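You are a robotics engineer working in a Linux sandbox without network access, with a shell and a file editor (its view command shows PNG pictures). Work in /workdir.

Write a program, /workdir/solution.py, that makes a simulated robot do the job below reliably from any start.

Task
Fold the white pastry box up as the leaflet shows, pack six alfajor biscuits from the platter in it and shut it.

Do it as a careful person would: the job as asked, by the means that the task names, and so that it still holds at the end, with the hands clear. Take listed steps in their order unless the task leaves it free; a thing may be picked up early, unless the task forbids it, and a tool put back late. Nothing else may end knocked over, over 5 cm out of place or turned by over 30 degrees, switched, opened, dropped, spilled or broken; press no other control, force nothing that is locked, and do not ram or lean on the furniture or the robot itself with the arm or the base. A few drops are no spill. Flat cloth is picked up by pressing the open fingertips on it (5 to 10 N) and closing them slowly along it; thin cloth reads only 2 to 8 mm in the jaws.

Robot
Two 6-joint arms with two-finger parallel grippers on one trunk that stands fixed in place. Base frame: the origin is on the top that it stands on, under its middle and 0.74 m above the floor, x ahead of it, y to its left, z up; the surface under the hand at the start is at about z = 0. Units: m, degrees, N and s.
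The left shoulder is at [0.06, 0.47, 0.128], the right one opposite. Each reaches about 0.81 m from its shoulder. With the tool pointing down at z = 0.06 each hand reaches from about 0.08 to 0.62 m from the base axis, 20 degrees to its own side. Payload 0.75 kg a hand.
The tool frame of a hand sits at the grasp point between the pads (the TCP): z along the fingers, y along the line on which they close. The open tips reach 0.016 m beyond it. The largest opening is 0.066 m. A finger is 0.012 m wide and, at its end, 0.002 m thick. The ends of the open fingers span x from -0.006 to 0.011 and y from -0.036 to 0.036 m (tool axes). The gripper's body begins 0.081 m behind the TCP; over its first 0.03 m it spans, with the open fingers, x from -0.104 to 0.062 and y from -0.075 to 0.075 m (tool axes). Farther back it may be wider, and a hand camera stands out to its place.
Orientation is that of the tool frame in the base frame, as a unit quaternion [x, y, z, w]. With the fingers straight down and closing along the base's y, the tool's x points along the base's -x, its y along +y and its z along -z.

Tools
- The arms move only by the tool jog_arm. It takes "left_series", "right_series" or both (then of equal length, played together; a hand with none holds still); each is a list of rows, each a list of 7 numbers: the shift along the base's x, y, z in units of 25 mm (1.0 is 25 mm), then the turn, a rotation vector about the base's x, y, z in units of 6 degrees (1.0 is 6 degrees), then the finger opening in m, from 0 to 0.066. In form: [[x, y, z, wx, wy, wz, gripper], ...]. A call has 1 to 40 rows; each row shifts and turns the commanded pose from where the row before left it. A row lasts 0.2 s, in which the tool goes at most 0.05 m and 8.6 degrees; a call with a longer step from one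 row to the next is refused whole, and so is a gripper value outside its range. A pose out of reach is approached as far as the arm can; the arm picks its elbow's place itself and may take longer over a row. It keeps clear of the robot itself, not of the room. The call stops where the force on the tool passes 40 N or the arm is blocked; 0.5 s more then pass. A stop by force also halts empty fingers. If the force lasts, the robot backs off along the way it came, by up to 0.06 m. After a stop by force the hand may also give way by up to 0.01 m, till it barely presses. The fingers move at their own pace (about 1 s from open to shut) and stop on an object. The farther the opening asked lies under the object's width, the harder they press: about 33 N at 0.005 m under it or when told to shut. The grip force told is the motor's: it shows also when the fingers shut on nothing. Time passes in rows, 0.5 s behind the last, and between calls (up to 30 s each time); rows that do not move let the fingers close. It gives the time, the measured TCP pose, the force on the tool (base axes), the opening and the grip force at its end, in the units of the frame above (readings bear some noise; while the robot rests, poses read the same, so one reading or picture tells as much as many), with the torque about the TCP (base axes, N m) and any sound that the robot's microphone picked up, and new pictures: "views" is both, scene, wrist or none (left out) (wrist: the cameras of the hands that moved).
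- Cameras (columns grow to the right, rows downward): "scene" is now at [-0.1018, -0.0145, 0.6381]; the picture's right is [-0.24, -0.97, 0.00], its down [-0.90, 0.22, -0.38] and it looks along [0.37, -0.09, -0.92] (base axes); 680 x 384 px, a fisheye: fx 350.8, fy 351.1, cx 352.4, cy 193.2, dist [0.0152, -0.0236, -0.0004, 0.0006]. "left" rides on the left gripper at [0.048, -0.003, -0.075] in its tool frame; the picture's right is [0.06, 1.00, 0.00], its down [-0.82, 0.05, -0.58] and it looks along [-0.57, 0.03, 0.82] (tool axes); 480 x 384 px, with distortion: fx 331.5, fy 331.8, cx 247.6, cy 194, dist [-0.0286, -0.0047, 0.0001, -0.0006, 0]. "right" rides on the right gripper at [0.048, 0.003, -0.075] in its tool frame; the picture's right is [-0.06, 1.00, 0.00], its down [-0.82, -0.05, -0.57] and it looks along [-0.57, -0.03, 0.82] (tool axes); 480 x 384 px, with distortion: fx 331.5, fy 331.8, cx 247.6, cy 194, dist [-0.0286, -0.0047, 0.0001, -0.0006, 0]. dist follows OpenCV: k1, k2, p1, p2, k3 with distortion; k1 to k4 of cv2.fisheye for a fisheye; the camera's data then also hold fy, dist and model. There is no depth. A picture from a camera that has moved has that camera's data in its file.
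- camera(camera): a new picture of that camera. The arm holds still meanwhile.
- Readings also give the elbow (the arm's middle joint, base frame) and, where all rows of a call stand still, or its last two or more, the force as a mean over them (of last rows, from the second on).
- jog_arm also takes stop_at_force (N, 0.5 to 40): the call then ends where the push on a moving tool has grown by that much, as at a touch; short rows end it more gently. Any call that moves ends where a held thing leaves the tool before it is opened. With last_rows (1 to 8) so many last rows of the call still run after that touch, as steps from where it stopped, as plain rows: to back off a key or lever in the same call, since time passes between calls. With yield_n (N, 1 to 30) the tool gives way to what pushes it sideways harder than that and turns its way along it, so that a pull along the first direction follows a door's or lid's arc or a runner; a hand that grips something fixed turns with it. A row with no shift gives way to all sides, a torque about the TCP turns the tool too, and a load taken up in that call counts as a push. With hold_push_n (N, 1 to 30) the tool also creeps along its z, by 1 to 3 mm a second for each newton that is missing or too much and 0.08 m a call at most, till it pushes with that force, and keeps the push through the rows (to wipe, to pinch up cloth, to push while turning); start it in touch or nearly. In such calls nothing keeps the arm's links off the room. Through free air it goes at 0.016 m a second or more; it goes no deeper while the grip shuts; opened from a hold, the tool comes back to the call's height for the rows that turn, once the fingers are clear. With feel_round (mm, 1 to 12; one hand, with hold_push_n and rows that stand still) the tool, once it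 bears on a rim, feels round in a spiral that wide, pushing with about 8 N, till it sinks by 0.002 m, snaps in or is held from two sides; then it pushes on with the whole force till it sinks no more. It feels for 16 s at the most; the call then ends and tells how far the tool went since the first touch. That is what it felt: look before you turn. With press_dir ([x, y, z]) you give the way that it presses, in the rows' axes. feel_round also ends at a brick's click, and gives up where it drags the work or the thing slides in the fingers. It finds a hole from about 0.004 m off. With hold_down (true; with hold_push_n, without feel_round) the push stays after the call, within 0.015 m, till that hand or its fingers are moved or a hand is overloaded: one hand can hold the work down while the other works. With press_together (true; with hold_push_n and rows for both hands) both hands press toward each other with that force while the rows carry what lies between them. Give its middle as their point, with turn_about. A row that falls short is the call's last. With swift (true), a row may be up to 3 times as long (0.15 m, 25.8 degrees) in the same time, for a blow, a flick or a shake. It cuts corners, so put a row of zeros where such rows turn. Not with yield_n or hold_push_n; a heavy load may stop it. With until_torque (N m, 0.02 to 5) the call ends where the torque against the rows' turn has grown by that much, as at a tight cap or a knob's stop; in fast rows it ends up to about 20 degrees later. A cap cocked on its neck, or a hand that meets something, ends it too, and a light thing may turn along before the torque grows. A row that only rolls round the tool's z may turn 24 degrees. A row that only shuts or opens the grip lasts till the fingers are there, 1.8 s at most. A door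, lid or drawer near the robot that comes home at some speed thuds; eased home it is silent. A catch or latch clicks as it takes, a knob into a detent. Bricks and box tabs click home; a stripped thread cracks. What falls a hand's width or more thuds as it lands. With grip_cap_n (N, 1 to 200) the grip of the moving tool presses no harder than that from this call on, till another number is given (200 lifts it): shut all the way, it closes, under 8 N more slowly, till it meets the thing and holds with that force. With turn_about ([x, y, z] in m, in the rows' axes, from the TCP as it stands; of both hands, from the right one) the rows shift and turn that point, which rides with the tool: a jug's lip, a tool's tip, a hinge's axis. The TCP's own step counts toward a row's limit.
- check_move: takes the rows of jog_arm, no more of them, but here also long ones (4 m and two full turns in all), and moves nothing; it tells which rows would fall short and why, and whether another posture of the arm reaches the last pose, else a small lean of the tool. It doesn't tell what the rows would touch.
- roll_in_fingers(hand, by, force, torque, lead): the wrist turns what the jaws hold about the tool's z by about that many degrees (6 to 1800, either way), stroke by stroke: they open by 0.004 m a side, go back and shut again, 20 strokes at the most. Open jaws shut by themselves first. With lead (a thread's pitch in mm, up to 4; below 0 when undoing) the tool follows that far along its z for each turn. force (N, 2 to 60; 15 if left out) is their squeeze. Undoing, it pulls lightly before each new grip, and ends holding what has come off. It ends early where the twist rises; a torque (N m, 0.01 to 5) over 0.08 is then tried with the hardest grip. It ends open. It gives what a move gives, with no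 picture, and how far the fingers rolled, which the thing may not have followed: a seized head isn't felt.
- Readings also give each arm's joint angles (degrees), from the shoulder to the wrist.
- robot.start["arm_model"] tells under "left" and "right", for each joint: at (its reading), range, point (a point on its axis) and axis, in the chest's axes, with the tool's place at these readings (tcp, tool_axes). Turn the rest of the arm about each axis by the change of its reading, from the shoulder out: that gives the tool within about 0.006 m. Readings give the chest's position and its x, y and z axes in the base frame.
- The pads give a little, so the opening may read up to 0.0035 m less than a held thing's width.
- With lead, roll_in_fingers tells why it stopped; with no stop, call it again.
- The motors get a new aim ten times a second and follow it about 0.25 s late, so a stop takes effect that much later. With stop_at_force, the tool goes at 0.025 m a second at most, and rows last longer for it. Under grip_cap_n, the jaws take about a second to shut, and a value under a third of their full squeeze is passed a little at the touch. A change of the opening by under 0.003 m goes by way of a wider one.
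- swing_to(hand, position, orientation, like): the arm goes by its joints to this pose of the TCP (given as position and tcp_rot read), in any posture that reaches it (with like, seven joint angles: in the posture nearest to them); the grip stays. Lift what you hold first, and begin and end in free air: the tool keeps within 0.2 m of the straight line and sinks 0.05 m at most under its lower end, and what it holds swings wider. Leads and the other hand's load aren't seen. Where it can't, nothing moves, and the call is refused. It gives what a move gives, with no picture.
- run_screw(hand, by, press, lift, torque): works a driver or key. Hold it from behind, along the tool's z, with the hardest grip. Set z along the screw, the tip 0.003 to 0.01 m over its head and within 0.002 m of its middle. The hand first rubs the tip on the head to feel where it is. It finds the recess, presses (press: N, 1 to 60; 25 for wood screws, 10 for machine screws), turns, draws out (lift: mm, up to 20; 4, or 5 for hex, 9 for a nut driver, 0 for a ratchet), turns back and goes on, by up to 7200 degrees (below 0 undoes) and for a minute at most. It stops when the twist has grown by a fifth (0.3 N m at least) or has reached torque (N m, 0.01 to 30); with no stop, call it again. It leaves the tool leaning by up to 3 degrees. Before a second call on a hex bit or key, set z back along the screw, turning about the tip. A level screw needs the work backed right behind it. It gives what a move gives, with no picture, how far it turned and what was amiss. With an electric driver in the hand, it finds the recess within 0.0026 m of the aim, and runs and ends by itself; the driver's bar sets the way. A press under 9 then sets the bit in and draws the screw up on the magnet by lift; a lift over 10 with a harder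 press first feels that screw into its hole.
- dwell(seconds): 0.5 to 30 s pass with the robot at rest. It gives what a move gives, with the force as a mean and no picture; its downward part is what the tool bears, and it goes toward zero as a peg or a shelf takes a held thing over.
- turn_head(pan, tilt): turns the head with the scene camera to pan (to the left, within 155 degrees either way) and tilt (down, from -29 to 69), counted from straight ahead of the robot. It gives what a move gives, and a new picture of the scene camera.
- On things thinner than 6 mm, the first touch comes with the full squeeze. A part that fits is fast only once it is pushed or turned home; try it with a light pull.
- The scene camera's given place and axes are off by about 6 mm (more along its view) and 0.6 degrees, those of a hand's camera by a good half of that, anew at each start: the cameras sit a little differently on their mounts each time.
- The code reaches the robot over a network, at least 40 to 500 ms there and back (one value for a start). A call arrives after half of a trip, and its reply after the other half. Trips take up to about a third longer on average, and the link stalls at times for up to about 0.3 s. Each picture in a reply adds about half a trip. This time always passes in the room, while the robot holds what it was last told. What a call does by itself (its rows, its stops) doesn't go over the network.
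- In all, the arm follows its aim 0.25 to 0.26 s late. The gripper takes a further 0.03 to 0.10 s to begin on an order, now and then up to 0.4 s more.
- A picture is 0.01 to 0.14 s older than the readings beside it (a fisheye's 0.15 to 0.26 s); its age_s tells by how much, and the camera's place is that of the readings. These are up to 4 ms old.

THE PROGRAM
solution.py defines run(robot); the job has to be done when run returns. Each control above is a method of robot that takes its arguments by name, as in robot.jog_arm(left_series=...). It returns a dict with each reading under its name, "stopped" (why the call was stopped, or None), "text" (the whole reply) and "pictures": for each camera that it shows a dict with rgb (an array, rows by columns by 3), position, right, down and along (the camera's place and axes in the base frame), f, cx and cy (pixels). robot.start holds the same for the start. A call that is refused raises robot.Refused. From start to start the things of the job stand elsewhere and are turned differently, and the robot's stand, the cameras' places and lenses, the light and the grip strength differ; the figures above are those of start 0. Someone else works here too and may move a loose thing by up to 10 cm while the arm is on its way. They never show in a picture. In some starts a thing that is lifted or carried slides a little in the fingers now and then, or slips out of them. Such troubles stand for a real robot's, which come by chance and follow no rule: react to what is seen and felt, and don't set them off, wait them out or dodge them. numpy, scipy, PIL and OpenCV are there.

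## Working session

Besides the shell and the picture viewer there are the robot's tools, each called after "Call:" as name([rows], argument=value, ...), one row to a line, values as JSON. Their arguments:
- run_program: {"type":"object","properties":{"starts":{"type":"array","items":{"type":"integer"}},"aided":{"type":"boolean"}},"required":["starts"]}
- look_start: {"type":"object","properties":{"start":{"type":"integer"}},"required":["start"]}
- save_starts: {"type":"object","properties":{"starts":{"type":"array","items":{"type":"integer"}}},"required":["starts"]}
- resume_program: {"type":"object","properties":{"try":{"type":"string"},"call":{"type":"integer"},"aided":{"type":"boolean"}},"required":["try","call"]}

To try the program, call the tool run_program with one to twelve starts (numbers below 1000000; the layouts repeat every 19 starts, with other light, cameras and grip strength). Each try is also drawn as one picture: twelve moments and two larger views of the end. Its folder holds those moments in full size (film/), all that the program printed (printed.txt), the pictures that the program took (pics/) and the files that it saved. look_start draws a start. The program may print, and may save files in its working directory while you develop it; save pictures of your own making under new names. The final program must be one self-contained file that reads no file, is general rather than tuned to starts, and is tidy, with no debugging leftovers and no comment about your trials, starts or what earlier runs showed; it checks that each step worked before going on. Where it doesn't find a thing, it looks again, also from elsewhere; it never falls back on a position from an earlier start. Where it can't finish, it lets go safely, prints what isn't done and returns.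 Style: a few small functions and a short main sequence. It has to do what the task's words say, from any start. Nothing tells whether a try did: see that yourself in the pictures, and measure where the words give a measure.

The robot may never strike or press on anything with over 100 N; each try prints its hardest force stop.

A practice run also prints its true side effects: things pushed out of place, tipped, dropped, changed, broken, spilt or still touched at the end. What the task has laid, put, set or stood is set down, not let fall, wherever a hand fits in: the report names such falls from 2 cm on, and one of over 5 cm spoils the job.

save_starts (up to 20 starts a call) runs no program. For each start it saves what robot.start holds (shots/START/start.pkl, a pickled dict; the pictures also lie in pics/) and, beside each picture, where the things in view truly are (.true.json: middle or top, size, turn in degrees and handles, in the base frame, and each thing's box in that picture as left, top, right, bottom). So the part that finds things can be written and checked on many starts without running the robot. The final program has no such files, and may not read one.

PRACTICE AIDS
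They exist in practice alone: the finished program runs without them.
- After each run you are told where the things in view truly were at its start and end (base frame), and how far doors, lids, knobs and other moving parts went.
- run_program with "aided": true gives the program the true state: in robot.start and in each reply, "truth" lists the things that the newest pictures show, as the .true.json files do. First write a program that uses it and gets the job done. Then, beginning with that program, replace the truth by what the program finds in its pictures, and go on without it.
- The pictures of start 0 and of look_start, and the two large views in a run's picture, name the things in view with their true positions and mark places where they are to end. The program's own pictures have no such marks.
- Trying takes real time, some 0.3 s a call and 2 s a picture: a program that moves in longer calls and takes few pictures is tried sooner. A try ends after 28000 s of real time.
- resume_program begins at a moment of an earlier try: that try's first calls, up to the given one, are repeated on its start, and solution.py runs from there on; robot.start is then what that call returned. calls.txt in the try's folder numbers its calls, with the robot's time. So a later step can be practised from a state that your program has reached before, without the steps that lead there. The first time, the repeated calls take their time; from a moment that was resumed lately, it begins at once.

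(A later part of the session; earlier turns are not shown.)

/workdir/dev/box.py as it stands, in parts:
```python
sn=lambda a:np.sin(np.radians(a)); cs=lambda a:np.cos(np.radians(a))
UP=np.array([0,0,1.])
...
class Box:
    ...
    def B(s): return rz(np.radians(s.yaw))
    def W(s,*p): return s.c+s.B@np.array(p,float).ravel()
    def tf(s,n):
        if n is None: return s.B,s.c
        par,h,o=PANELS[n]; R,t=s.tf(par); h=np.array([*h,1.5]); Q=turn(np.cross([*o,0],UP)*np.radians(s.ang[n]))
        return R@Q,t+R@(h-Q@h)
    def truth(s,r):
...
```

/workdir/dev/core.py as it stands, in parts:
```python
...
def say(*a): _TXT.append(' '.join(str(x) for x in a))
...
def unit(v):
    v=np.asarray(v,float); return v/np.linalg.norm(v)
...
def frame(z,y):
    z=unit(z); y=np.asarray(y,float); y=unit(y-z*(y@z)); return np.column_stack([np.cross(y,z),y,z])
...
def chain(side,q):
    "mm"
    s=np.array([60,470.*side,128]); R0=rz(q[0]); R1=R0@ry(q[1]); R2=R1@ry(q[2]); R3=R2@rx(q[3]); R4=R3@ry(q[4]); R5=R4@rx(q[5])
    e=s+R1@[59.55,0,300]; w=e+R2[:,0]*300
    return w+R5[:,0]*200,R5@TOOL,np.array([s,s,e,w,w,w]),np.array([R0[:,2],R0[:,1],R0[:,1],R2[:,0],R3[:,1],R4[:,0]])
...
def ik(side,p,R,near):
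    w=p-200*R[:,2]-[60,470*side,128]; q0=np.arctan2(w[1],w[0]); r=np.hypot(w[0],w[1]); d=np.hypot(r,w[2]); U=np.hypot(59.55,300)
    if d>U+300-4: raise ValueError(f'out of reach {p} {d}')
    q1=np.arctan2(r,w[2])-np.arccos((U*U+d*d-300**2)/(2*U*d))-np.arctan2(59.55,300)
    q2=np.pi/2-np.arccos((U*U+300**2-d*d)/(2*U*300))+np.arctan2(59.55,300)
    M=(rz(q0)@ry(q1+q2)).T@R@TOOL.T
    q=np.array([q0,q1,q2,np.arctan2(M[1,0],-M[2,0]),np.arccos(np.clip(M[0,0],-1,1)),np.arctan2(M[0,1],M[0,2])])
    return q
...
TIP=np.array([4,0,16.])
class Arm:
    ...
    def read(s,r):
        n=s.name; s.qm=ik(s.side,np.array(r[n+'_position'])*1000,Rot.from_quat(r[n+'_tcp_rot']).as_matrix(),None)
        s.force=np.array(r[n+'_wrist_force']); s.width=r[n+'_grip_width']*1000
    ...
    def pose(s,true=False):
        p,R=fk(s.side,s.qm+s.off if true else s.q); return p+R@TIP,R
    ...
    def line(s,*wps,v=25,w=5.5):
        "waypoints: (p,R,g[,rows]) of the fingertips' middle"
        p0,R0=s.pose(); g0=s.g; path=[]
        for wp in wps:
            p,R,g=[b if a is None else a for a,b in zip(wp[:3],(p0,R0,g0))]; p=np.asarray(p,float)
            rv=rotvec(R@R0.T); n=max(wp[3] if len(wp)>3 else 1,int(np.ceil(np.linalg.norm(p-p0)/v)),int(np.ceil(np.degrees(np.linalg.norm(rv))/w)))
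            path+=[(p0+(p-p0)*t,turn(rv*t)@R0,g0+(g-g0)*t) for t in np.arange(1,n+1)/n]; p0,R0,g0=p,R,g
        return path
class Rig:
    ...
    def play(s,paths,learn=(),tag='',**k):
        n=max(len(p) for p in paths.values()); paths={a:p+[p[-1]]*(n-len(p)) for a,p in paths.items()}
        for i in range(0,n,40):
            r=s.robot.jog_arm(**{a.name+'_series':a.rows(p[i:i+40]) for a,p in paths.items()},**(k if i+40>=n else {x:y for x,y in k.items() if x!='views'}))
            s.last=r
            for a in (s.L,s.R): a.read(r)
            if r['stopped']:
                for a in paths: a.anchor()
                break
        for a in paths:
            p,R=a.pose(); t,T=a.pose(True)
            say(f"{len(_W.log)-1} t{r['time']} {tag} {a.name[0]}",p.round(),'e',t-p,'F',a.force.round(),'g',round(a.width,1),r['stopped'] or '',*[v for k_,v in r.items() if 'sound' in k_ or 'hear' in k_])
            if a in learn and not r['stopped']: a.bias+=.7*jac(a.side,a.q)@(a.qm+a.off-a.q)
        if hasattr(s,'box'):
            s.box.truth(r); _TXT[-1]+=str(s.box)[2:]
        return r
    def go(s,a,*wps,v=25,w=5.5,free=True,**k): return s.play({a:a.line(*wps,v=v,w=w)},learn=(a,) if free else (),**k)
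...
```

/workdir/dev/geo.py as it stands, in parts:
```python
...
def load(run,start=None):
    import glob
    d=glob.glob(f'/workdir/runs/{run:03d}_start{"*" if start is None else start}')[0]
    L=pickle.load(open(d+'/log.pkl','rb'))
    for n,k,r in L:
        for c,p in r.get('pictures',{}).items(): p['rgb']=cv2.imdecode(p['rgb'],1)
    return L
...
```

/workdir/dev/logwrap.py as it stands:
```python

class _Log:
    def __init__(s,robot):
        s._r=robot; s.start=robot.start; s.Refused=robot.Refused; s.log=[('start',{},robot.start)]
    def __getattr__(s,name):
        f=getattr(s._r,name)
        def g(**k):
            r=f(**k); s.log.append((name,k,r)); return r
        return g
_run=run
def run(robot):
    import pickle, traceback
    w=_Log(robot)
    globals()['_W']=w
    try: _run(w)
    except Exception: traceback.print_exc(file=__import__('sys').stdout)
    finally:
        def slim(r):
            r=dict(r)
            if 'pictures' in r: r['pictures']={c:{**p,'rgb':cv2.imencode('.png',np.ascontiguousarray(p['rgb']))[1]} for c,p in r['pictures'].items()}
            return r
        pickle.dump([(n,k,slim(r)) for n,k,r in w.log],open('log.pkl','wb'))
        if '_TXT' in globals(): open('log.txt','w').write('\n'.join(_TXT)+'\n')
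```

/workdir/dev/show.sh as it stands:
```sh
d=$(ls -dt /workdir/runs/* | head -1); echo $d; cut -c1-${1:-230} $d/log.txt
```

View /workdir/view/a.png

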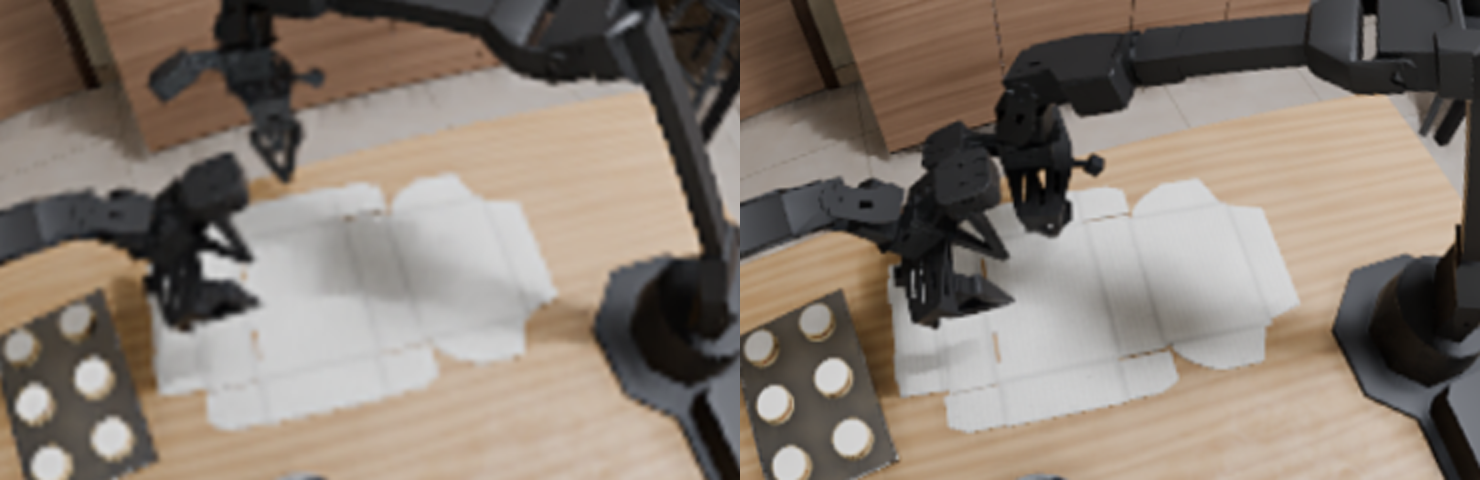

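```bash
cd /workdir; cat > dev/chk.py <<'E'
# development only: clearance checks of planned paths
from scipy.spatial import cKDTree
def _bx(x,y,z,st=12):
    g=[np.linspace(a,b,max(2,int(abs(b-a)/st)+2)) for a,b in (x,y,z)]; P=np.stack(np.meshgrid(*g,indexing='ij'),-1).reshape(-1,3)
    return P[(np.isin(P[:,0],x))|(np.isin(P[:,1],y))|(np.isin(P[:,2],z))]
_BODY=np.vstack([_bx((-28,35),(-75,75),(-81,-111)),_bx((-30,30),(-36,36),(-111,-225)),_bx((-104,-28),(-22,22),(-81,-135)),_bx((38,62),(-10,10),(-66,-88))])
def _fing(g):
    o=[]
    for z in np.linspace(16,-80,13):
        f=lambda *v:np.interp(-z,[-16,40,80],v)
        o+=[(x,s*(g/2+y),z) for s in(-1,1) for x in (f(-1.5,-12,-23),f(10,21,33)) for y in (f(0,4.5,9),f(2,18,30))]
    return np.array(o)
def _cloud(a,q,g):
    p,R,P,A=chain(a.side,q); t=np.linspace(0,1,16)[:,None]; d=unit(P[3]-P[2]); u=unit(np.cross(d,[0,0,1])); v=np.cross(d,u)
    arm=np.vstack([P[2]+(P[3]-P[2])*t+30*w for w in (u,-u,v,-v)])
    return np.vstack([_BODY@R.T+p,arm]),_fing(g)@R.T+p
_RECT={None:(-89,89,-66,66),'front wall':(-90,90,-116,-66),'inner wall':(-86,86,-172,-123),'back wall':(-89,89,67,117),'lid':(-85,85,117,239),'lid flap':(-80,80,239,281)}
for _n,_s in (('left',-1),('right',1)):
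    _o=lambda a,b:tuple(sorted((a*_s,b*_s)))
    _RECT.update({_n+' side':(*_o(89,139),-63,63),_n+' front ear':(*_o(92,137),-121,-63),_n+' back ear':(*_o(92,137),63,122),_n+' lid wing':(*_o(85,127),140,225)})
_LIM=np.radians([[-175,175],[-104,70],[-88,88],[-175,175],[-105,126],[-175,175]])
def check(G,paths):
    n=max(map(len,paths.values())); worst={}
    def note(k,v,lim,i):
        if v<lim and v<worst.get(k,(1e9,))[0]: worst[k]=(v,i)
    last={a:a.q for a in (G.L,G.R)}
    for i in range(n):
        C=[]
        for a in (G.L,G.R):
            if a in paths: p,R,g=paths[a][min(i,len(paths[a])-1)]; q=ik(a.side,p-R@TIP,R,None)
            else: q,g=a.q,a.g
            b,f=_cloud(a,q,g); C.append(np.vstack([b,f])); k=a.name[0]
            if a not in paths: continue
            note(k+' jump',-np.degrees(abs(q-last[a]).max()),-20,i); last[a]=q
            note(k+' q5',np.degrees(q[4]),10,i)
            m=np.degrees(np.minimum(q-_LIM[:,0],_LIM[:,1]-q)); note(k+f' lim{m.argmin()+1}',m.min(),4,i)
            note(k+' table',b[:,2].min(),20,i)
            note(k+' pole',(np.hypot(b[:,0]+.16*b[:,2],b[:,1])-28).min(),15,i)
            if hasattr(G,'box'):
                for nm,(x0,x1,y0,y1) in _RECT.items():
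                    R,t=G.box.tf(nm); l=(b-t)@R; d=np.linalg.norm(l-np.clip(l,[x0,y0,0],[x1,y1,3]),axis=1).min(); note(f'{k} {nm}',d,10,i)
        note('hands',cKDTree(C[0]).query(C[1])[0].min(),20,i)
    if worst: say('   !!',', '.join(f'{k} {v:.0f}@{i}/{n}' for k,(v,i) in worst.items()))
    return worst
E
python3 - <<'E'
s=open('/workdir/dev/core.py').read()
s=s.replace("""        for i in range(0,n,40):
            r=s.robot""","""        if check(s,paths).get('hands',(99,))[0]<5: raise RuntimeError('hands collide')
        for i in range(0,n,40):
            r=s.robot""")
s=s.replace("if 'sound' in k_ or 'hear' in k_])","if 'sound' in k_ or 'hear' in k_],*[k_ for k_ in r if 'reach' in k_ or 'short' in k_])")
s=s.replace("""            if a in learn and not r['stopped']: a.bias""","""            if a in learn and not r['stopped'] and np.linalg.norm(t-p)<9: a.bias""")
open('/workdir/dev/core.py','w').write(s)
E
cat > dev/e3.py <<'E'
def run(robot):
    G=Rig(robot); L,R=G.L,G.R; X=G.box=Box(); W=X.W
    R.off=np.radians([-0.67,-0.25,0.56,0.89,0.02,2.36]); L.off=np.radians([0.24,-0.19,-0.36,-1.17,0.41,-1.66])
    for a in (L,R): a.q=a.qm+a.off
    X.truth(robot.turn_head(pan=-20,tilt=66))
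    def ori(z,y,cam):
        T=X.B@frame(z,y)
        return T if T[:,0]@X.B@cam>0 else T@np.diag([-1,-1,1])
    H=ori([0,sn(25),-cs(25)],[1,0,0],[0,-1,0])
    def crease(s,name,caps,tilt=10,top=178,hold=0):
        T=ori([-s*sn(tilt),0,-cs(tilt)],[1,0,0],[0,1,0]); inw=T[:,1]*np.sign(T[:,1]@X.B[:,0])*-s
        F=lambda x,z,g=66:W(s*x,30,z)+inw*g/2
        G.play({L:L.line((W(-s*35,-200,110),H,40)),R:R.line((W(0,100,130),T,66),(F(146,80),T,66))},learn=(L,R))
        G.play({L:L.line((W(-s*35,-35,80),H,40),(W(-s*35,-35,10),H,40,4)),R:R.line((F(146,7),T,66))},learn=(L,R))
        G.go(L,(W(-s*35,-35,-2),H,40,2),free=False)
        for cap in caps:
            G.go(R,(F(146,7),T,66,2))
            G.go(R,(F(143,-1),T,66,2),free=False,tag='down')
            p=R.pose()[0]
            G.play({R:[(p,T,0)]},grip_cap_n=cap,tag=f'close {cap}')
            for dz in (5,15,30,42):
                G.play({R:R.line((p+[0,0,dz],T,0,2))},tag=f'lift{dz}')
                if dz>10 and X.ang[name]<3: break
            G.play({R:R.line((p+[0,0,42],T,0))+[(p+[0,0,42],T,66)]*2},grip_cap_n=200,tag='open')
            if X.ang[name]>10: break
        else: return
        T=ori([-s*sn(20),0,-cs(20)],[1,0,0],[0,1,0])
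        G.go(R,(W(s*160,30,70),T,0),(W(s*155,30,5),T,0),tag='behind')
        arc=lambda b,r=38,o=3.5:W(s*(89+r*cs(b)+o*sn(b)),30,1.5+r*sn(b)-o*cs(b))
        G.go(R,(W(s*135,30,5),T,0),*[(arc(b),T,0) for b in range(20,91,10)],free=False,tag='90')
        G.go(R,*[(arc(b),T,0) for b in range(100,151,10)],free=False,tag='150')
        for b in (165,175,185,195):
            if b<=top: G.go(R,(arc(b,o=2),T,0,2),free=False,tag=f'{b}')
        if hold: robot.dwell(seconds=hold)
        G.go(R,*[(arc(b,o=6),T,0) for b in range(160,69,-15)],(arc(70,90),T,0),tag='rel',views='scene')
    crease(-1,'left side',(2,3,5),top=195)
    G.go(L,(L.pose()[0]+[0,0,70],None,None),(W(35,-200,110),H,40))
    crease(1,'right side',(3,2,5),top=175,hold=25)
E
cat > dev/mk.sh <<'E'
cd /workdir; cat dev/core.py dev/box.py dev/chk.py "$@" dev/logwrap.py > solution.py; python3 -m py_compile solution.py
E
bash dev/mk.sh dev/e3.py
```

```text
(no output)
```

Call:
run_program(starts=[12], aided=true)

```text
start 12: the program ran to its end; ended at 111 s after 45 calls; force stops 0; side effects: wj box is still touched; picture: runs/014_start12/film.png
truly, at the start (base frame, m): white pastry box middle [0.25, -0.077, 0.002], turned 174.0 degrees; alfajor biscuit middle [0.224, 0.169, 0.017], turned 106.0 degrees; white pastry box inside top [0.25, -0.078, 0.003], turned 174.0 degrees; alfajor biscuit middle [0.141, 0.234, 0.017], turned -104.0 degrees; alfajor biscuit middle [0.149, 0.161, 0.017], turned -154.0 degrees; alfajor biscuit middle [0.298, 0.177, 0.017], turned 6.0 degrees; alfajor biscuit middle [0.291, 0.25, 0.017], turned 56.0 degrees; alfajor biscuit middle [0.216, 0.242, 0.017], turned 156.0 degrees; white pastry box left lid wing middle [0.334, -0.268, 0.002],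 turned to 0.0 degrees (shut 90.0, open 0.0); white pastry box lid flap middle [0.223, -0.336, 0.002], turned to 0.0 degrees (shut 90.0, open 0.0); white pastry box lid middle [0.232, -0.254, 0.002], turned to -0.0 degrees (shut 90.0, open 0.0); platter middle [0.22, 0.206, 0.006], turned 96.0 degrees; white pastry box left back ear middle [0.354, -0.179, 0.002], turned to 0.0 degrees (shut 90.0, open 0.0); white pastry box back wall middle [0.241, -0.168, 0.002], turned to -0.0 degrees (shut 90.0, open 0.0); white pastry box right lid wing middle [0.129, -0.246, 0.002], turned to 0.0 degrees (shut 90.0, open 0.0); white pastry box left side middle [0.364, -0.089, 0.002], turned to -0.0 degrees (shut 90.0, open 0.0)
truly, at the end (base frame, m): white pastry box middle [0.252, -0.085, 0.002], turned 172.0 degrees; alfajor biscuit middle [0.224, 0.169, 0.017], turned 106.0 degrees; white pastry box inside top [0.252, -0.087, 0.003], turned 172.0 degrees; alfajor biscuit middle [0.141, 0.234, 0.017], turned -104.0 degrees; alfajor biscuit middle [0.149, 0.161, 0.017], turned -154.0 degrees; alfajor biscuit middle [0.298, 0.177, 0.017], turned 6.0 degrees; alfajor biscuit middle [0.291, 0.25, 0.017], turned 56.0 degrees; alfajor biscuit middle [0.216, 0.242, 0.017], turned 156.0 degrees; white pastry box front wall middle [0.265, 0.006, 0.002], turned to 0.0 degrees (shut 90.0, open 0.0); white pastry box right side middle [0.139, -0.07, 0.002], turned to 1.1 degrees (shut 90.0, open 0.0); white pastry box wall top middle [0.268, 0.034, 0.002], turned to -0.0 degrees (shut 90.0, open 0.0); white pastry box right back ear middle [0.127, -0.16, 0.002], turned to 0.0 degrees (shut 90.0, open 0.0); white pastry box left side middle [0.365, -0.1, 0.002], turned to 1.5 degrees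 (shut 90.0, open 0.0); white pastry box inner wall middle [0.272, 0.062, 0.002], turned to -0.0 degrees (shut 90.0, open 0.0); white pastry box right front ear middle [0.152, 0.022, 0.002], turned to 0.0 degrees (shut 90.0, open 0.0); white pastry box back wall middle [0.24, -0.176, 0.002], turned to 0.0 degrees (shut 90.0, open 0.0)
truly, parts that move: white pastry box left lid wing turns from 90 (shut) to 0 (open) degrees: 0 at the start, 0 to 0 on the way, 0 at the end; white pastry box lid flap turns from 90 (shut) to 0 (open) degrees: 0 at the start, 0 to 0 on the way, 0 at the end; white pastry box lid turns from 90 (shut) to 0 (open) degrees: -0 at the start, -0 to -0 on the way, -0 at the end; white pastry box left back ear turns from 90 (shut) to 0 (open) degrees: 0 at the start, 0 to 0 on the way, 0 at the end; white pastry box back wall turns from 90 (shut) to 0 (open) degrees: -0 at the start, -0 to -0 on the way, 0 at the end; white pastry box right lid wing turns from 90 (shut) to 0 (open) degrees: 0 at the start, 0 to 0 on the way, 0 at the end; white pastry box left side turns from 90 (shut) to 0 (open) degrees: -0 at the start, -0 to 14.8 on the way, 1.5 at the end; white pastry box inner wall turns from 90 (shut) to 0 (open) degrees: -0 at the start, -0 to -0 on the way, -0 at the end
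```

```bash
cd /workdir; bash dev/show.sh
```

```text
/workdir/runs/014_start12
2 t7.3  l [236. 126. 110.] e [ 0.   0.5 -3.2] F [-5.  8. -1.] g 39.7 
2 t7.3  r [ 360. -118.   86.] e [-1.3 -0.9 -3.1] F [-8. -9. -3.] g 66.0  BOX [250.1 -76.8] 174.1 t0 
3 t10.5  l [219. -38.  10.] e [0.1 0.6 0.1] F [ 2. -3.  3.] g 39.7 
3 t10.5  r [ 360. -119.   13.] e [ 0.3 -0.4 -1.5] F [-0.  2.  3.] g 66.0  BOX [250.3 -77. ] 174.2 t0 
4 t11.8  l [219. -39.  -2.] e [ 0.5 -2.6  7.9] F [ 1. -1. 12.] g 39.7  BOX [250.7 -79.6] 173.9 t0 
5 t13.1  r [ 360. -122.   13.] e [ 0.2 -0.1 -0.3] F [ 8. 10. -1.] g 66.0  BOX [250.7 -79.6] 173.9 t0 
6 t14.4 down r [ 357. -121.    5.] e [ 0.4 -0.5  1.2] F [ 5.  3. 11.] g 65.7  BOX [250.7 -79.6] 173.9 t0 
7 t20.3 close 2 r [ 357. -121.    5.] e [ 2.8 -0.5 -0.1] F [6. 2. 8.] g 52.1  BOX [250.7 -79.6] 173.9 t0 
8 t22.3 lift5 r [ 357. -121.   10.] e [0.6 0.9 1.5] F [ 6.  6. -3.] g 41.5  BOX [250.7 -79.8] 173.9 t0 LS=1.0
9 t23.6 lift15 r [ 357. -121.   20.] e [0.1 1.2 0.8] F [ 2.  2. -6.] g 20.5  BOX [250.7 -79.8] 173.9 t0 LS=1.0
10 t26.1 open r [ 357. -121.   47.] e [0.4 1.1 2.2] F [ 2.  2. -4.] g 66.0  BOX [250.8 -80. ] 174.0 t0 LS=1.0
11 t27.4  r [ 361. -122.   13.] e [-0.2  0.2  0.7] F [2. 2. 4.] g 66.0  BOX [250.8 -80. ] 174.0 t0 LS=1.0
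12 t28.9 down r [ 358. -121.    5.] e [ 0.7 -0.4  1.4] F [ 2. -1.  6.] g 66.0  BOX [250.8 -80. ] 174.0 t0 LS=1.0
13 t34.8 close 3 r [ 358. -121.    5.] e [ 5.2 -4.1 -1. ] F [ 4. -2.  4.] g 41.2  BOX [248.9 -80.9] 173.0 t0 LS=1.0
14 t36.7 lift5 r [ 358. -121.   10.] e [ 6.7 -4.3  0.1] F [ 6. -1. -6.] g 37.8  BOX [248.7 -81. ] 172.9 t0 LS=8.1
15 t38.0 lift15 r [ 358. -121.   20.] e [ 6.4 -5.5 -4.1] F [ 4. -2. -9.] g 34.4  BOX [248.  -81.3] 172.6 t0 LS=14.8
16 t39.8 lift30 r [ 358. -121.   35.] e [1.4 0.7 1.9] F [-0.  1. -5.] g 17.7  BOX [248.1 -81.6] 172.6 t0 
17 t42.1 open r [ 358. -121.   47.] e [0.2 0.1 1.2] F [ 0. -0. -6.] g 66.0  BOX [248.1 -81.6] 172.6 t0 
18 t43.4  r [ 357. -127.   13.] e [-0.3 -0.1  1.4] F [1. 2. 4.] g 66.0  BOX [248.1 -81.6] 172.6 t0 
19 t44.7 down r [ 354. -127.    5.] e [ 0.6 -0.   1. ] F [ 3.  2. 11.] g 65.7  BOX [248.1 -81.6] 172.6 t0 
20 t51.1 close 5 r [ 354. -127.    5.] e [ 7.2 -5.9 -1.8] F [ 4. -4.  3.] g 33.8  BOX [244.9 -82.9] 171.1 t0 
21 t52.9 lift5 r [ 354. -127.   10.] e [1.1 0.1 0.5] F [ 1. -0. -5.] g 23.2  BOX [244.9 -82.9] 171.1 t0 LS=1.5
22 t54.2 lift15 r [ 354. -127.   20.] e [ 0.5  0.8 -0.9] F [ 2.  1. -5.] g 0.0  BOX [244.9 -82.9] 171.1 t0 LS=1.5
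23 t56.7 open r [ 354. -127.   47.] e [0.2 0.7 0.1] F [ 2.  2. -5.] g 66.0  BOX [244.9 -82.9] 171.1 t0 LS=1.5
24 t59.6  l [241. 120. 110.] e [-0.6 -2.1 -0.1] F [ 5. -9.  0.] g 39.7  BOX [244.8 -81. ] 171.0 t0 LS=1.5
25 t63.2  l [311. 111. 110.] e [ 0.4  1.3 -0.5] F [-8.  6. -1.] g 39.7 
25 t63.2  r [128. -93.  86.] e [ 0.6 -0.8 -0.2] F [-0. -8. -0.] g 66.0  BOX [244.7 -80.9] 171.0 t0 LS=1.5
26 t66.3  l [285. -52.  10.] e [ 0.1  1.2 -0.1] F [ 3. -4.  4.] g 39.7 
26 t66.3  r [128. -93.  13.] e [-1.1 -0.7 -0.7] F [-1.  0.  4.] g 66.0  BOX [244.9 -80.9] 171.1 t0 LS=1.5
27 t67.6  l [285. -52.  -2.] e [-0.8 -1.5  8.3] F [-3.  7. 12.] g 39.7  BOX [244.9 -82.9] 171.1 t0 LS=1.5
28 t68.9  r [128. -95.  13.] e [0.5 0.8 0.3] F [ 1. 10. -2.] g 66.0  BOX [244.8 -83.6] 170.9 t0 LS=1.5
29 t70.2 down r [131. -96.   5.] e [-0.7  0.4  3. ] F [-2.  2. 15.] g 65.7  BOX [245.  -83.9] 171.0 t0 LS=1.5
30 t76.1 close 3 r [131. -96.   5.] e [-5.3  0.9  0.5] F [-6. -4.  7.] g 41.5  BOX [246.  -83.9] 171.0 t0 LS=1.5
31 t77.9 lift5 r [131. -96.  10.] e [-0.3  0.5  2.2] F [-0.  1. -4.] g 33.5  BOX [247.  -84.5] 171.2 t0 LS=1.5 RS=1.2
32 t79.7 lift15 r [131. -96.  20.] e [1. 1. 1.] F [ 1. -0. -5.] g 4.0  BOX [247.  -84.6] 171.2 t0 LS=1.5 RS=1.2
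33 t82.4 open r [131. -96.  47.] e [0.3 1.1 0.2] F [-1.  2. -5.] g 66.0  BOX [247.  -84.6] 171.2 t0 LS=1.5 RS=1.2
34 t83.8  r [130. -97.  13.] e [ 0.4 -1.4 -0.9] F [ 0. -1.  4.] g 66.0  BOX [247.  -84.6] 171.2 t0 LS=1.5 RS=1.2
35 t85.0 down r [133. -98.   5.] e [-1.5 -1.   3.1] F [-4. -5. 13.] g 66.0  BOX [247.  -84.6] 171.2 t0 LS=1.5 RS=1.1
36 t91.0 close 2 r [133. -98.   5.] e [-3.8  0.4  1.2] F [-5. -3. 10.] g 47.7  BOX [247.  -84.6] 171.2 t0 LS=1.5 RS=1.0
37 t92.2 lift5 r [133. -98.  10.] e [-3.6  0.9 -1.2] F [-3. -1. -8.] g 47.4  BOX [247.  -84.6] 171.2 t0 LS=1.5 RS=3.7
38 t94.0 lift15 r [133. -98.  20.] e [-0.5  2.   0.4] F [ 1.  2. -5.] g 34.4  BOX [248. -85.] 171.6 t0 LS=1.5
39 t96.8 open r [133. -98.  47.] e [0.7 1.7 2.2] F [ 0.  5. -4.] g 66.0  BOX [248. -85.] 171.6 t0 LS=1.5
40 t98.2  r [131. -98.  13.] e [ 0.1 -0.   1. ] F [1. 2. 4.] g 66.0  BOX [248. -85.] 171.6 t0 LS=1.5
41 t99.5 down r [134. -99.   5.] e [-1.6  0.7  2.9] F [-2.  1. 16.] g 66.0  BOX [248. -85.] 171.6 t0 LS=1.5
42 t105.4 close 5 r [134. -99.   5.] e [-8.9  2.  -0.1] F [-8. -6.  6.] g 34.4  BOX [249. -85.] 171.6 t0 LS=1.5
43 t107.2 lift5 r [134. -99.  10.] e [-5.4  1.4 -0.3] F [-1.  0. -5.] g 26.7  BOX [252.  -85.1] 172.2 t0 LS=1.5 RS=1.1
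44 t108.7 lift15 r [134. -99.  20.] e [ 0.3  0.8 -0. ] F [ 0.  1. -6.] g 0.0  BOX [252.  -85.1] 172.2 t0 LS=1.5 RS=1.1
45 t111.2 open r [134. -99.  47.] e [0.6 2.6 1.8] F [ 0.  6. -3.] g 65.7  BOX [252.  -85.1] 172.2 t0 LS=1.5 RS=1.1
```

```bash
cd /workdir; cat dev/fit1.py; cat dev/fing.py; sed -n '/^def run/,$p' runs/006_start12/solution.py | head -40; python3 - <<'E'
import pickle
s=pickle.load(open('shots/12/start.pkl','rb'))
print({k:v for k,v in s['pictures']['left'].items() if k!='rgb'}); print({k:v for k,v in s['pictures']['scene'].items() if k!='rgb'}); print([k for k in s])
E
```

```text
import sys; sys.path.insert(0,'dev')
from fit0 import *; from kin import *
L=load(6); X=pickle.load(open('dev/X6.pkl','rb'))
D=[(c_,p,r) for n,k,r in L[1:] for c_,p in r.get('pictures',{}).items() if c_!='scene']
names='iw_y tab_y tab0 tab1 tab2 tab3 iw_x0 iw_x1 fw_y fw_x ear_x0 fe_y fe_cx fe_cy ear_x1 side_x be_cy be_cx be_y bw_x bw_y lid_x w0y w1x w1y w2x w2y w3x w3y w4y w5y fl_x0 fl_x1 fl_y s0 s1 s2 s3'.split()
v0=np.array([-169.4,-172.4,31,33,65,67,84,85,-116.5,89,91,-121.6,126,-101,137,139.4,100,127,119.2,88,117,85,120,103,131,117,148,127,170,214,231,80,70,281.3,31,67,-61.5,-57.5])
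def shape(v):
    g=type('g',(),dict(zip(names,v)))
    half=np.array([(0,g.iw_y),(g.tab0,g.iw_y),(g.tab1,g.tab_y),(g.tab2,g.tab_y),(g.tab3,g.iw_y),(g.iw_x0,g.iw_y),(g.iw_x1,-123.4),(g.iw_x1,g.fw_y),(g.fw_x,g.fw_y),(g.fw_x,-66.5),(g.ear_x0,-66.5),(g.ear_x0,g.fe_y),(g.fe_cx,g.fe_y),(g.ear_x1,g.fe_cy),(g.ear_x1,-63.2),(g.side_x,-63.2),(g.side_x,63.2),(g.ear_x1,63.2),(g.ear_x1,g.be_cy),(g.be_cx,g.be_y),(g.ear_x0,g.be_y),(g.ear_x0,66.5),(g.bw_x,66.5),(g.bw_x,g.bw_y),(g.lid_x,g.bw_y),(g.lid_x,g.w0y),(g.w1x,g.w1y),(g.w2x,g.w2y),(g.w3x,g.w3y),(g.w3x,g.w4y),(g.lid_x,g.w5y),(g.lid_x,239.3),(g.fl_x0,239.3),(g.fl_x1,g.fl_y),(0,g.fl_y)])
    slot=np.array([(g.s0,g.s2),(g.s1,g.s2),(g.s1,g.s3),(g.s0,g.s3)])
    return half,slot
def cam(c_,p,r,x):
    side=1 if c_=='left' else -1; q=from_reading(side,r[c_+'_joint angles'])
    a,A=fk(side,q); b,B=fk(side,q+x[:6]); o=dict(p)
    o['position']=b+B@(A.T@(p['position']-a)+x[6:9]); M=B@Rot.from_rotvec(x[9:12]).as_matrix()@A.T
    for k in('right','down','along'): o[k]=M@p[k]
    return o
for c_,p,r in D: prep(p)
n=len(D); nv=len(v0)
def cams(x): return [moved(cam(c_,p,r,x[nv+(c_=='left')*12:][:12]),x[nv+24+6*i:][:6]) for i,(c_,p,r) in enumerate(D)]
x=np.r_[v0,np.zeros(24+6*n)]
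C=[moved(p,xx) for (c_,p,r),xx in zip(D,X)]
from scipy.sparse import lil_matrix
for rad in (8,7,5,3,2.5):
    P,N,I=samples(edges(*shape(x[:nv])),4); M=[match(p,q,P,N,rad) for (c_,p,r),q in zip(D,C)]
    def res(x):
        E=np.array(edges(*shape(x[:nv]))); e=E[I[:,0].astype(int)]; w=W(e[:,0]+I[:,1:]*(e[:,1]-e[:,0]))
        o=[((project(q,w[ok])-m[ok])*nn[ok]).sum(1) for q,(ok,m,nn) in zip(cams(x),M)]
        o=np.concatenate(o); global last; last=o; o=o*wt
        sv=np.array([.05 if k in('tab_y','side_x','fl_y') else 3 for k in names])
        return np.r_[o,(x[:nv]-v0)/sv,x[nv:nv+24]/np.tile([.03]*6+[.003]*3+[.006]*3,2),x[nv+24:]/np.tile([.002]*3+[.01]*3,n)]
    if rad==8:
        for k,s in ((0,-1),(12,1)): x[nv+k+5]=np.radians(3.3 if s<0 else -2.1)
    wt=1
    for it in range(5):
        if it or rad<8: res(x); wt=1/np.sqrt(1+(last/(rad/4))**2)
        r0=res(x); J=np.array([(res(x+np.eye(len(x))[i]*1e-6)-r0)/1e-6 for i in range(len(x))]).T
        x=x-np.linalg.lstsq(J,r0,rcond=None)[0]
    C=cams(x); print(rad,np.median(abs(res(x))))
print(dict(zip(names,x[:nv].round(1).tolist())))
for k in (0,12): y=x[nv+k:][:12]; print(np.degrees(y[:6]),y[6:9]*1000,np.degrees(y[9:]))
for i,((c_,p,r),q) in enumerate(zip(D,C)):
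    y=x[nv+24+6*i:][:6]; R=Rot.from_quat(r[c_+'_tcp_rot']).as_matrix()
    d=np.array(r[c_+'_position'])-p['position']; tip=y[:3]+np.cross(y[3:],d)
    A=np.array([p[k] for k in('right','down','along')]); B=np.array([q[k] for k in('right','down','along')])
    print(c_,'resid tcp',tip*1000,np.degrees(y[3:]),'total',(q['position']+B.T@A@d-r[c_+'_position'])*1000,r[c_+'_wrist_force'])
pickle.dump([{k:v for k,v in q.items() if k not in('rgb','g','w','fm')} for q in C],open('dev/C6.pkl','wb'))
import sys; sys.path.insert(0,'dev')
from geo import *; from kin import *
from scipy.optimize import least_squares
np.set_printoptions(suppress=True,linewidth=200,precision=2)
def corners(rgb):
    g=cv2.resize(cv2.GaussianBlur(rgb.astype(np.float32).mean(2),(0,0),.6),None,fx=4,fy=4,interpolation=cv2.INTER_CUBIC)
    out=[]
    for s,x0 in ((1,70),(-1,320)):
        w=g[80*4:200*4,x0*4:(x0+130)*4]; t=(np.percentile(w,12)+np.percentile(w,60))/2
        n,lab,st,_=cv2.connectedComponentsWithStats((w<t).astype(np.uint8)); k=1+st[1:,4].argmax()
        c=max(cv2.findContours((lab==k).astype(np.uint8),0,1)[0],key=len)[:,0].astype(float); c=(c+.5)/4-.5+[x0,80]
        a=c[(c@[s*.7,-1]).argmax()]; b=c[(c@[s,.12]).argmax()]
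        da=np.linalg.norm(c-a,axis=1); db=np.linalg.norm(c-b,axis=1); l=np.linalg.norm(a-b)
        def line(m):
            q=c[m]; u=np.linalg.svd(q-q.mean(0))[2][1]; return np.r_[u,-u@q.mean(0)]
        l0=line((da>8)&(da<40)&((c-a)@[s,0]<-7)&(c[:,1]<a[1]+22)); l1=line((da>4)&(db>4)&(da+db<l+2)); l2=line((db>5)&(db<45)&(c[:,1]>b[1]+3)&(abs(c[:,0]-b[0])<.7*(c[:,1]-b[1])))
        for m in (l0,l2): v=np.cross(m,l1); out.append(v[:2]/v[2])
    return np.array(out)
if __name__=='__main__':
    D=[]
    for s in range(19):
        d=pickle.load(open(f'shots/{s}/start.pkl','rb'))
        for n in ('left','right'):
            p=dict(d['pictures'][n]); sg=1 if n=='left' else -1
            p.update(position=np.array([.048,-.003*sg,-.0745]),right=np.array([.0595*sg,.9982,0]),along=np.array([-.5735,.0342*sg,.8185])); p['down']=np.cross(p['along'],p['right'])
            try: c=corners(p['rgb'])
            except Exception as e: print(s,n,'fail'); continue
            if 24<np.linalg.norm(c[0]-c[1])<36 and 24<np.linalg.norm(c[2]-c[3])<36: D.append((s,n,p,c))
    def pts(x): return np.array([[x[1],-x[3],x[2]],[x[0],-33,x[2]],[x[1],x[3],x[2]],[x[0],33,x[2]]])/1000
    def cam(p,y):
        q=dict(p); q['position']=p['position']+y[:3]/1000; R=Rot.from_rotvec(y[3:6],degrees=True).as_matrix()
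        for k in('right','down','along'): q[k]=R@p[k]
        return q
    def res(x): return np.concatenate([np.r_[(project(cam(p,x[4+6*i:][:6]),pts(x))-c).ravel()/.3,x[4+6*i:][:6]/[2,2,2,.25,.25,.25]] for i,(s,n,p,c) in enumerate(D)])
    r=least_squares(res,np.r_[-4,8,16,33,np.zeros(6*len(D))],loss='soft_l1'); print(len(D),r.x[:4]); Y=r.x[4:].reshape(-1,6)
    print(Y.std(0),r.fun.reshape(len(D),-1)[:,:8].std(0)*.3)
    for (s,n,p,c),y in zip(D,Y):
        if s in(0,1,12): print(s,n,y,c.ravel())
def run(robot):
    L,R=Arm(robot,'left'),Arm(robot,'right')
    r=robot.check_move(left_series=[[1,0,0,0,0,0,0.066],[30,0,0,0,0,0,0.066]]); say(r)
    L.go([0.3,0.4,0.25]); R.go([0.3,-0.4,0.25])
    robot.turn_head(pan=-10,tilt=69)
    rng=np.random.default_rng(0)
    for A,sg in ((R,1),(L,-1)):
        for i in range(16):
            yaw=sg*rng.uniform(20,130)
            T=down(yaw,rng.uniform(0,25),rng.uniform(0,360))
            along=T@np.array([-0.57,0,0.82])
            tgt=np.array([0.25+rng.uniform(-.05,.05),rng.uniform(-0.28,0.0) if A is R else rng.uniform(-0.12,0.04),0])
            h=rng.uniform(0.13,0.24)
            cam=tgt+along*h/along[2]
            p=cam-T@np.array([0.048,0,-0.075])
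            if p[0]<0.18: p[0]=0.18
            p[1]=min(p[1],0.0) if A is R else max(p[1],0.0)
            A.go(p,T); A.go(n=3); A.go(n=3,views='wrist')
        A.go([0.3,-0.4*sg,0.25],down(0))

class _Log:
    def __init__(s,robot):
        s._r=robot; s.start=robot.start; s.Refused=robot.Refused; s.log=[('start',{},robot.start)]
    def __getattr__(s,name):
        f=getattr(s._r,name)
        def g(**k):
            r=f(**k); s.log.append((name,k,r)); return r
        return g
_run=run
def run(robot):
    import pickle, traceback
    w=_Log(robot)
    globals()['_W']=w
    try: _run(w)
    except Exception: traceback.print_exc(file=__import__('sys').stdout)
    finally:
        def slim(r):
            r=dict(r)
            if 'pictures' in r: r['pictures']={c:{**p,'rgb':cv2.imencode('.png',np.ascontiguousarray(p['rgb']))[1]} for c,p in r['pictures'].items()}
            return r
{'position': array([0.2427, 0.4358, 0.3309]), 'right': array([-0.0593,  0.9982,  0.0057]), 'down': array([0.8221, 0.0456, 0.5675]), 'along': array([ 0.5662,  0.0383, -0.8233]), 'f': 331.5, 'cx': 247.6, 'cy': 194.0, 'fy': 331.8, 'dist': array([-0.0286, -0.0047,  0.0001, -0.0006,  0.    ]), 'model': 'radial', 'age_s': 0.075}
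{'position': array([-0.1068,  0.0232,  0.6367]), 'right': array([ 0.4011, -0.916 ,  0.    ]), 'down': array([-0.8538, -0.3738, -0.3624]), 'along': array([ 0.3319,  0.1453, -0.932 ]), 'f': 350.8, 'cx': 352.4, 'cy': 193.2, 'fy': 351.1, 'dist': array([ 0.0152, -0.0236, -0.0004,  0.0006]), 'model': 'fisheye', 'age_s': 0.189}
['stopped', 'text', 'time', 'left_position', 'left_tcp_rot', 'left_wrist_force', 'left_wrist_torque', 'left_grip_width', 'left_grip_force', 'left_joint angles', 'left_elbow', 'right_position', 'right_tcp_rot', 'right_wrist_force', 'right_wrist_torque', 'right_grip_width', 'right_grip_force', 'right_joint angles', 'right_elbow', 'chest position', 'chest axes', 'head pan, tilt', 'pictures', 'arm_model']
```

```bash
cd /workdir; cat > dev/e4.py <<'E'
def run(robot):
    G=Rig(robot); L,R=G.L,G.R; X=G.box=Box(); W=X.W
    R.off=np.radians([-0.67,-0.25,0.56,0.89,0.02,2.36]); L.off=np.radians([0.24,-0.19,-0.36,-1.17,0.41,-1.66])
    for a in (L,R): a.q=a.qm+a.off
    X.truth(robot.turn_head(pan=-20,tilt=66))
    def ori(z,y,cam):
        T=X.B@frame(z,y)
        return T if T[:,0]@X.B@cam>0 else T@np.diag([-1,-1,1])
    H=ori([0,sn(25),-cs(25)],[1,0,0],[0,-1,0])
    def hold(x):
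        G.go(L,(W(x,-35,80),H,40),(W(x,-35,10),H,40,4)); G.go(L,(W(x,-35,-2),H,40,2),free=False)
    def finger(p,d,tilt,cam):
        "outer fingertip at local p, pointing along d"
        d=np.array([*d,0.]); T=ori(d*sn(tilt)-UP*cs(tilt),d,cam); inw=T[:,1]*np.sign(T[:,1]@X.B@d)
        return W(*p)+UP*2*sn(tilt)+inw*33,T,66
    G.play({L:L.line((W(-35,-200,110),H,40)),R:R.line((W(0,100,130),ori([0,0,-1],[1,0,0],[0,1,0]),66),finger((150,30,60),(-1,0),20,[0,1,0]))},learn=(L,R))
    hold(-35)
    f=lambda u,z,t:finger((139.4-u,30,z),(-1,0),t,[0,1,0])
    for tilt,roll in ((30,0),(40,0),(50,0),(45,1)):
        G.go(R,f(-10,20,20),(*f(-8,5,20),3),tag=f'== {tilt} {roll}')
        G.go(R,(*f(-6,-1.5,20),2),(*f(12,-1.5,20),3),(*f(13,3.5,20),1),(*f(-8,3.5,20),2),free=False,tag='nudge')
        t=10 if roll else tilt
        G.go(R,f(-10,8,t),(*f(-8,5,t),2))
        G.go(R,(*f(-6,-2.5,t),2),(*f(8,-2.5,t),3),free=False,tag='wedge')
        if roll: G.go(R,f(8,-2.5,tilt),free=False,tag='roll')
        G.go(R,(*f(18,-2.5,tilt),3),free=False,tag='wedge')
        G.go(R,(*f(18,5,tilt),2),free=False,tag='up')
        G.go(R,(*f(-10,5,tilt),3),free=False,tag='out')
    # ear
    f=lambda a,pre,t=20:finger((118,63.2+(58.8-pre)*cs(a),-1.5+58.8*sn(a)-.3*pre*sn(a)),(0,-1),t,[1,0,0])
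    G.go(R,(R.pose()[0]+UP*50,None,None),f(40,-30),f(8,-10),(*f(6,-8),2),tag='ear')
    G.go(R,(*f(0,-6),2),(*f(0,12),3),free=False,tag='push')
    for a in (8,20,35,50): G.go(R,(*f(a,12),2),free=False,tag=f'{a}')
    G.go(R,f(50,-20),free=False,views='wrist')
E
bash dev/mk.sh dev/e4.py
```

```text
(no output)
```

Call:
run_program(starts=[12], aided=true)

```text
start 12: the program ran to its end; ended at 80 s after 40 calls; force stops 0; side effects: wj box is still touched; picture: runs/015_start12/film.png
truly, at the start (base frame, m): white pastry box middle [0.25, -0.077, 0.002], turned 174.0 degrees; alfajor biscuit middle [0.224, 0.169, 0.017], turned 106.0 degrees; white pastry box inside top [0.25, -0.078, 0.003], turned 174.0 degrees; alfajor biscuit middle [0.141, 0.234, 0.017], turned -104.0 degrees; alfajor biscuit middle [0.149, 0.161, 0.017], turned -154.0 degrees; alfajor biscuit middle [0.298, 0.177, 0.017], turned 6.0 degrees; alfajor biscuit middle [0.291, 0.25, 0.017], turned 56.0 degrees; alfajor biscuit middle [0.216, 0.242, 0.017], turned 156.0 degrees; white pastry box left lid wing middle [0.334, -0.268, 0.002], turned to 0.0 degrees (shut 90.0, open 0.0); white pastry box lid flap middle [0.223, -0.336, 0.002], turned to 0.0 degrees (shut 90.0, open 0.0); white pastry box lid middle [0.232, -0.254, 0.002], turned to -0.0 degrees (shut 90.0, open 0.0); platter middle [0.22, 0.206, 0.006], turned 96.0 degrees; white pastry box left back ear middle [0.354, -0.179, 0.002], turned to 0.0 degrees (shut 90.0, open 0.0); white pastry box back wall middle [0.241, -0.168, 0.002], turned to -0.0 degrees (shut 90.0, open 0.0); white pastry box right lid wing middle [0.129, -0.246, 0.002], turned to 0.0 degrees (shut 90.0, open 0.0); white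 pastry box left side middle [0.364, -0.089, 0.002], turned to -0.0 degrees (shut 90.0, open 0.0)
truly, at the end (base frame, m): white pastry box middle [0.278, -0.082, 0.002], turned -174.0 degrees; alfajor biscuit middle [0.224, 0.169, 0.017], turned 106.0 degrees; white pastry box inside top [0.278, -0.084, 0.003], turned -174.0 degrees; alfajor biscuit middle [0.141, 0.234, 0.017], turned -104.0 degrees; alfajor biscuit middle [0.149, 0.161, 0.017], turned -154.0 degrees; alfajor biscuit middle [0.298, 0.177, 0.017], turned 6.0 degrees; alfajor biscuit middle [0.291, 0.25, 0.017], turned 56.0 degrees; alfajor biscuit middle [0.216, 0.242, 0.017], turned 156.0 degrees; white pastry box front wall middle [0.267, 0.009, 0.002], turned to 0.1 degrees (shut 90.0, open 0.0); white pastry box right back ear middle [0.174, -0.185, 0.002], turned to -0.1 degrees (shut 90.0, open 0.0); white pastry box wall top middle [0.264, 0.037, 0.002], turned to -0.0 degrees (shut 90.0, open 0.0); white pastry box left side middle [0.391, -0.07, 0.002], turned to 0.1 degrees (shut 90.0, open 0.0); white pastry box left front ear middle [0.381, 0.022, 0.002], turned to 0.0 degrees (shut 90.0, open 0.0); white pastry box inner wall middle [0.261, 0.065, 0.002], turned to -0.0 degrees (shut 90.0, open 0.0); white pastry box right side middle [0.164, -0.095, 0.002], turned to 1.2 degrees (shut 90.0, open 0.0); white pastry box right lid wing middle [0.195, -0.274, 0.002], turned to 0.0 degrees (shut 90.0, open 0.0)
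truly, parts that move: white pastry box left lid wing turns from 90 (shut) to 0 (open) degrees: 0 at the start, 0 to 0 on the way, 0 at the end; white pastry box lid flap turns from 90 (shut) to 0 (open) degrees: 0 at the start, 0 to 0 on the way, 0 at the end; white pastry box lid turns from 90 (shut) to 0 (open) degrees: -0 at the start, -0 to -0 on the way, -0 at the end; white pastry box left back ear turns from 90 (shut) to 0 (open) degrees: 0 at the start, 0 to 0 on the way, 0 at the end; white pastry box back wall turns from 90 (shut) to 0 (open) degrees: -0 at the start, -0 to -0 on the way, 0 at the end; white pastry box right lid wing turns from 90 (shut) to 0 (open) degrees: 0 at the start, 0 to 0 on the way, 0 at the end; white pastry box left side turns from 90 (shut) to 0 (open) degrees: -0 at the start, -0 to 0.1 on the way, 0.1 at the end; white pastry box right side turns from 90 (shut) to 0 (open) degrees: -0 at the start, -0 to 1.2 on the way, 1.2 at the end
```

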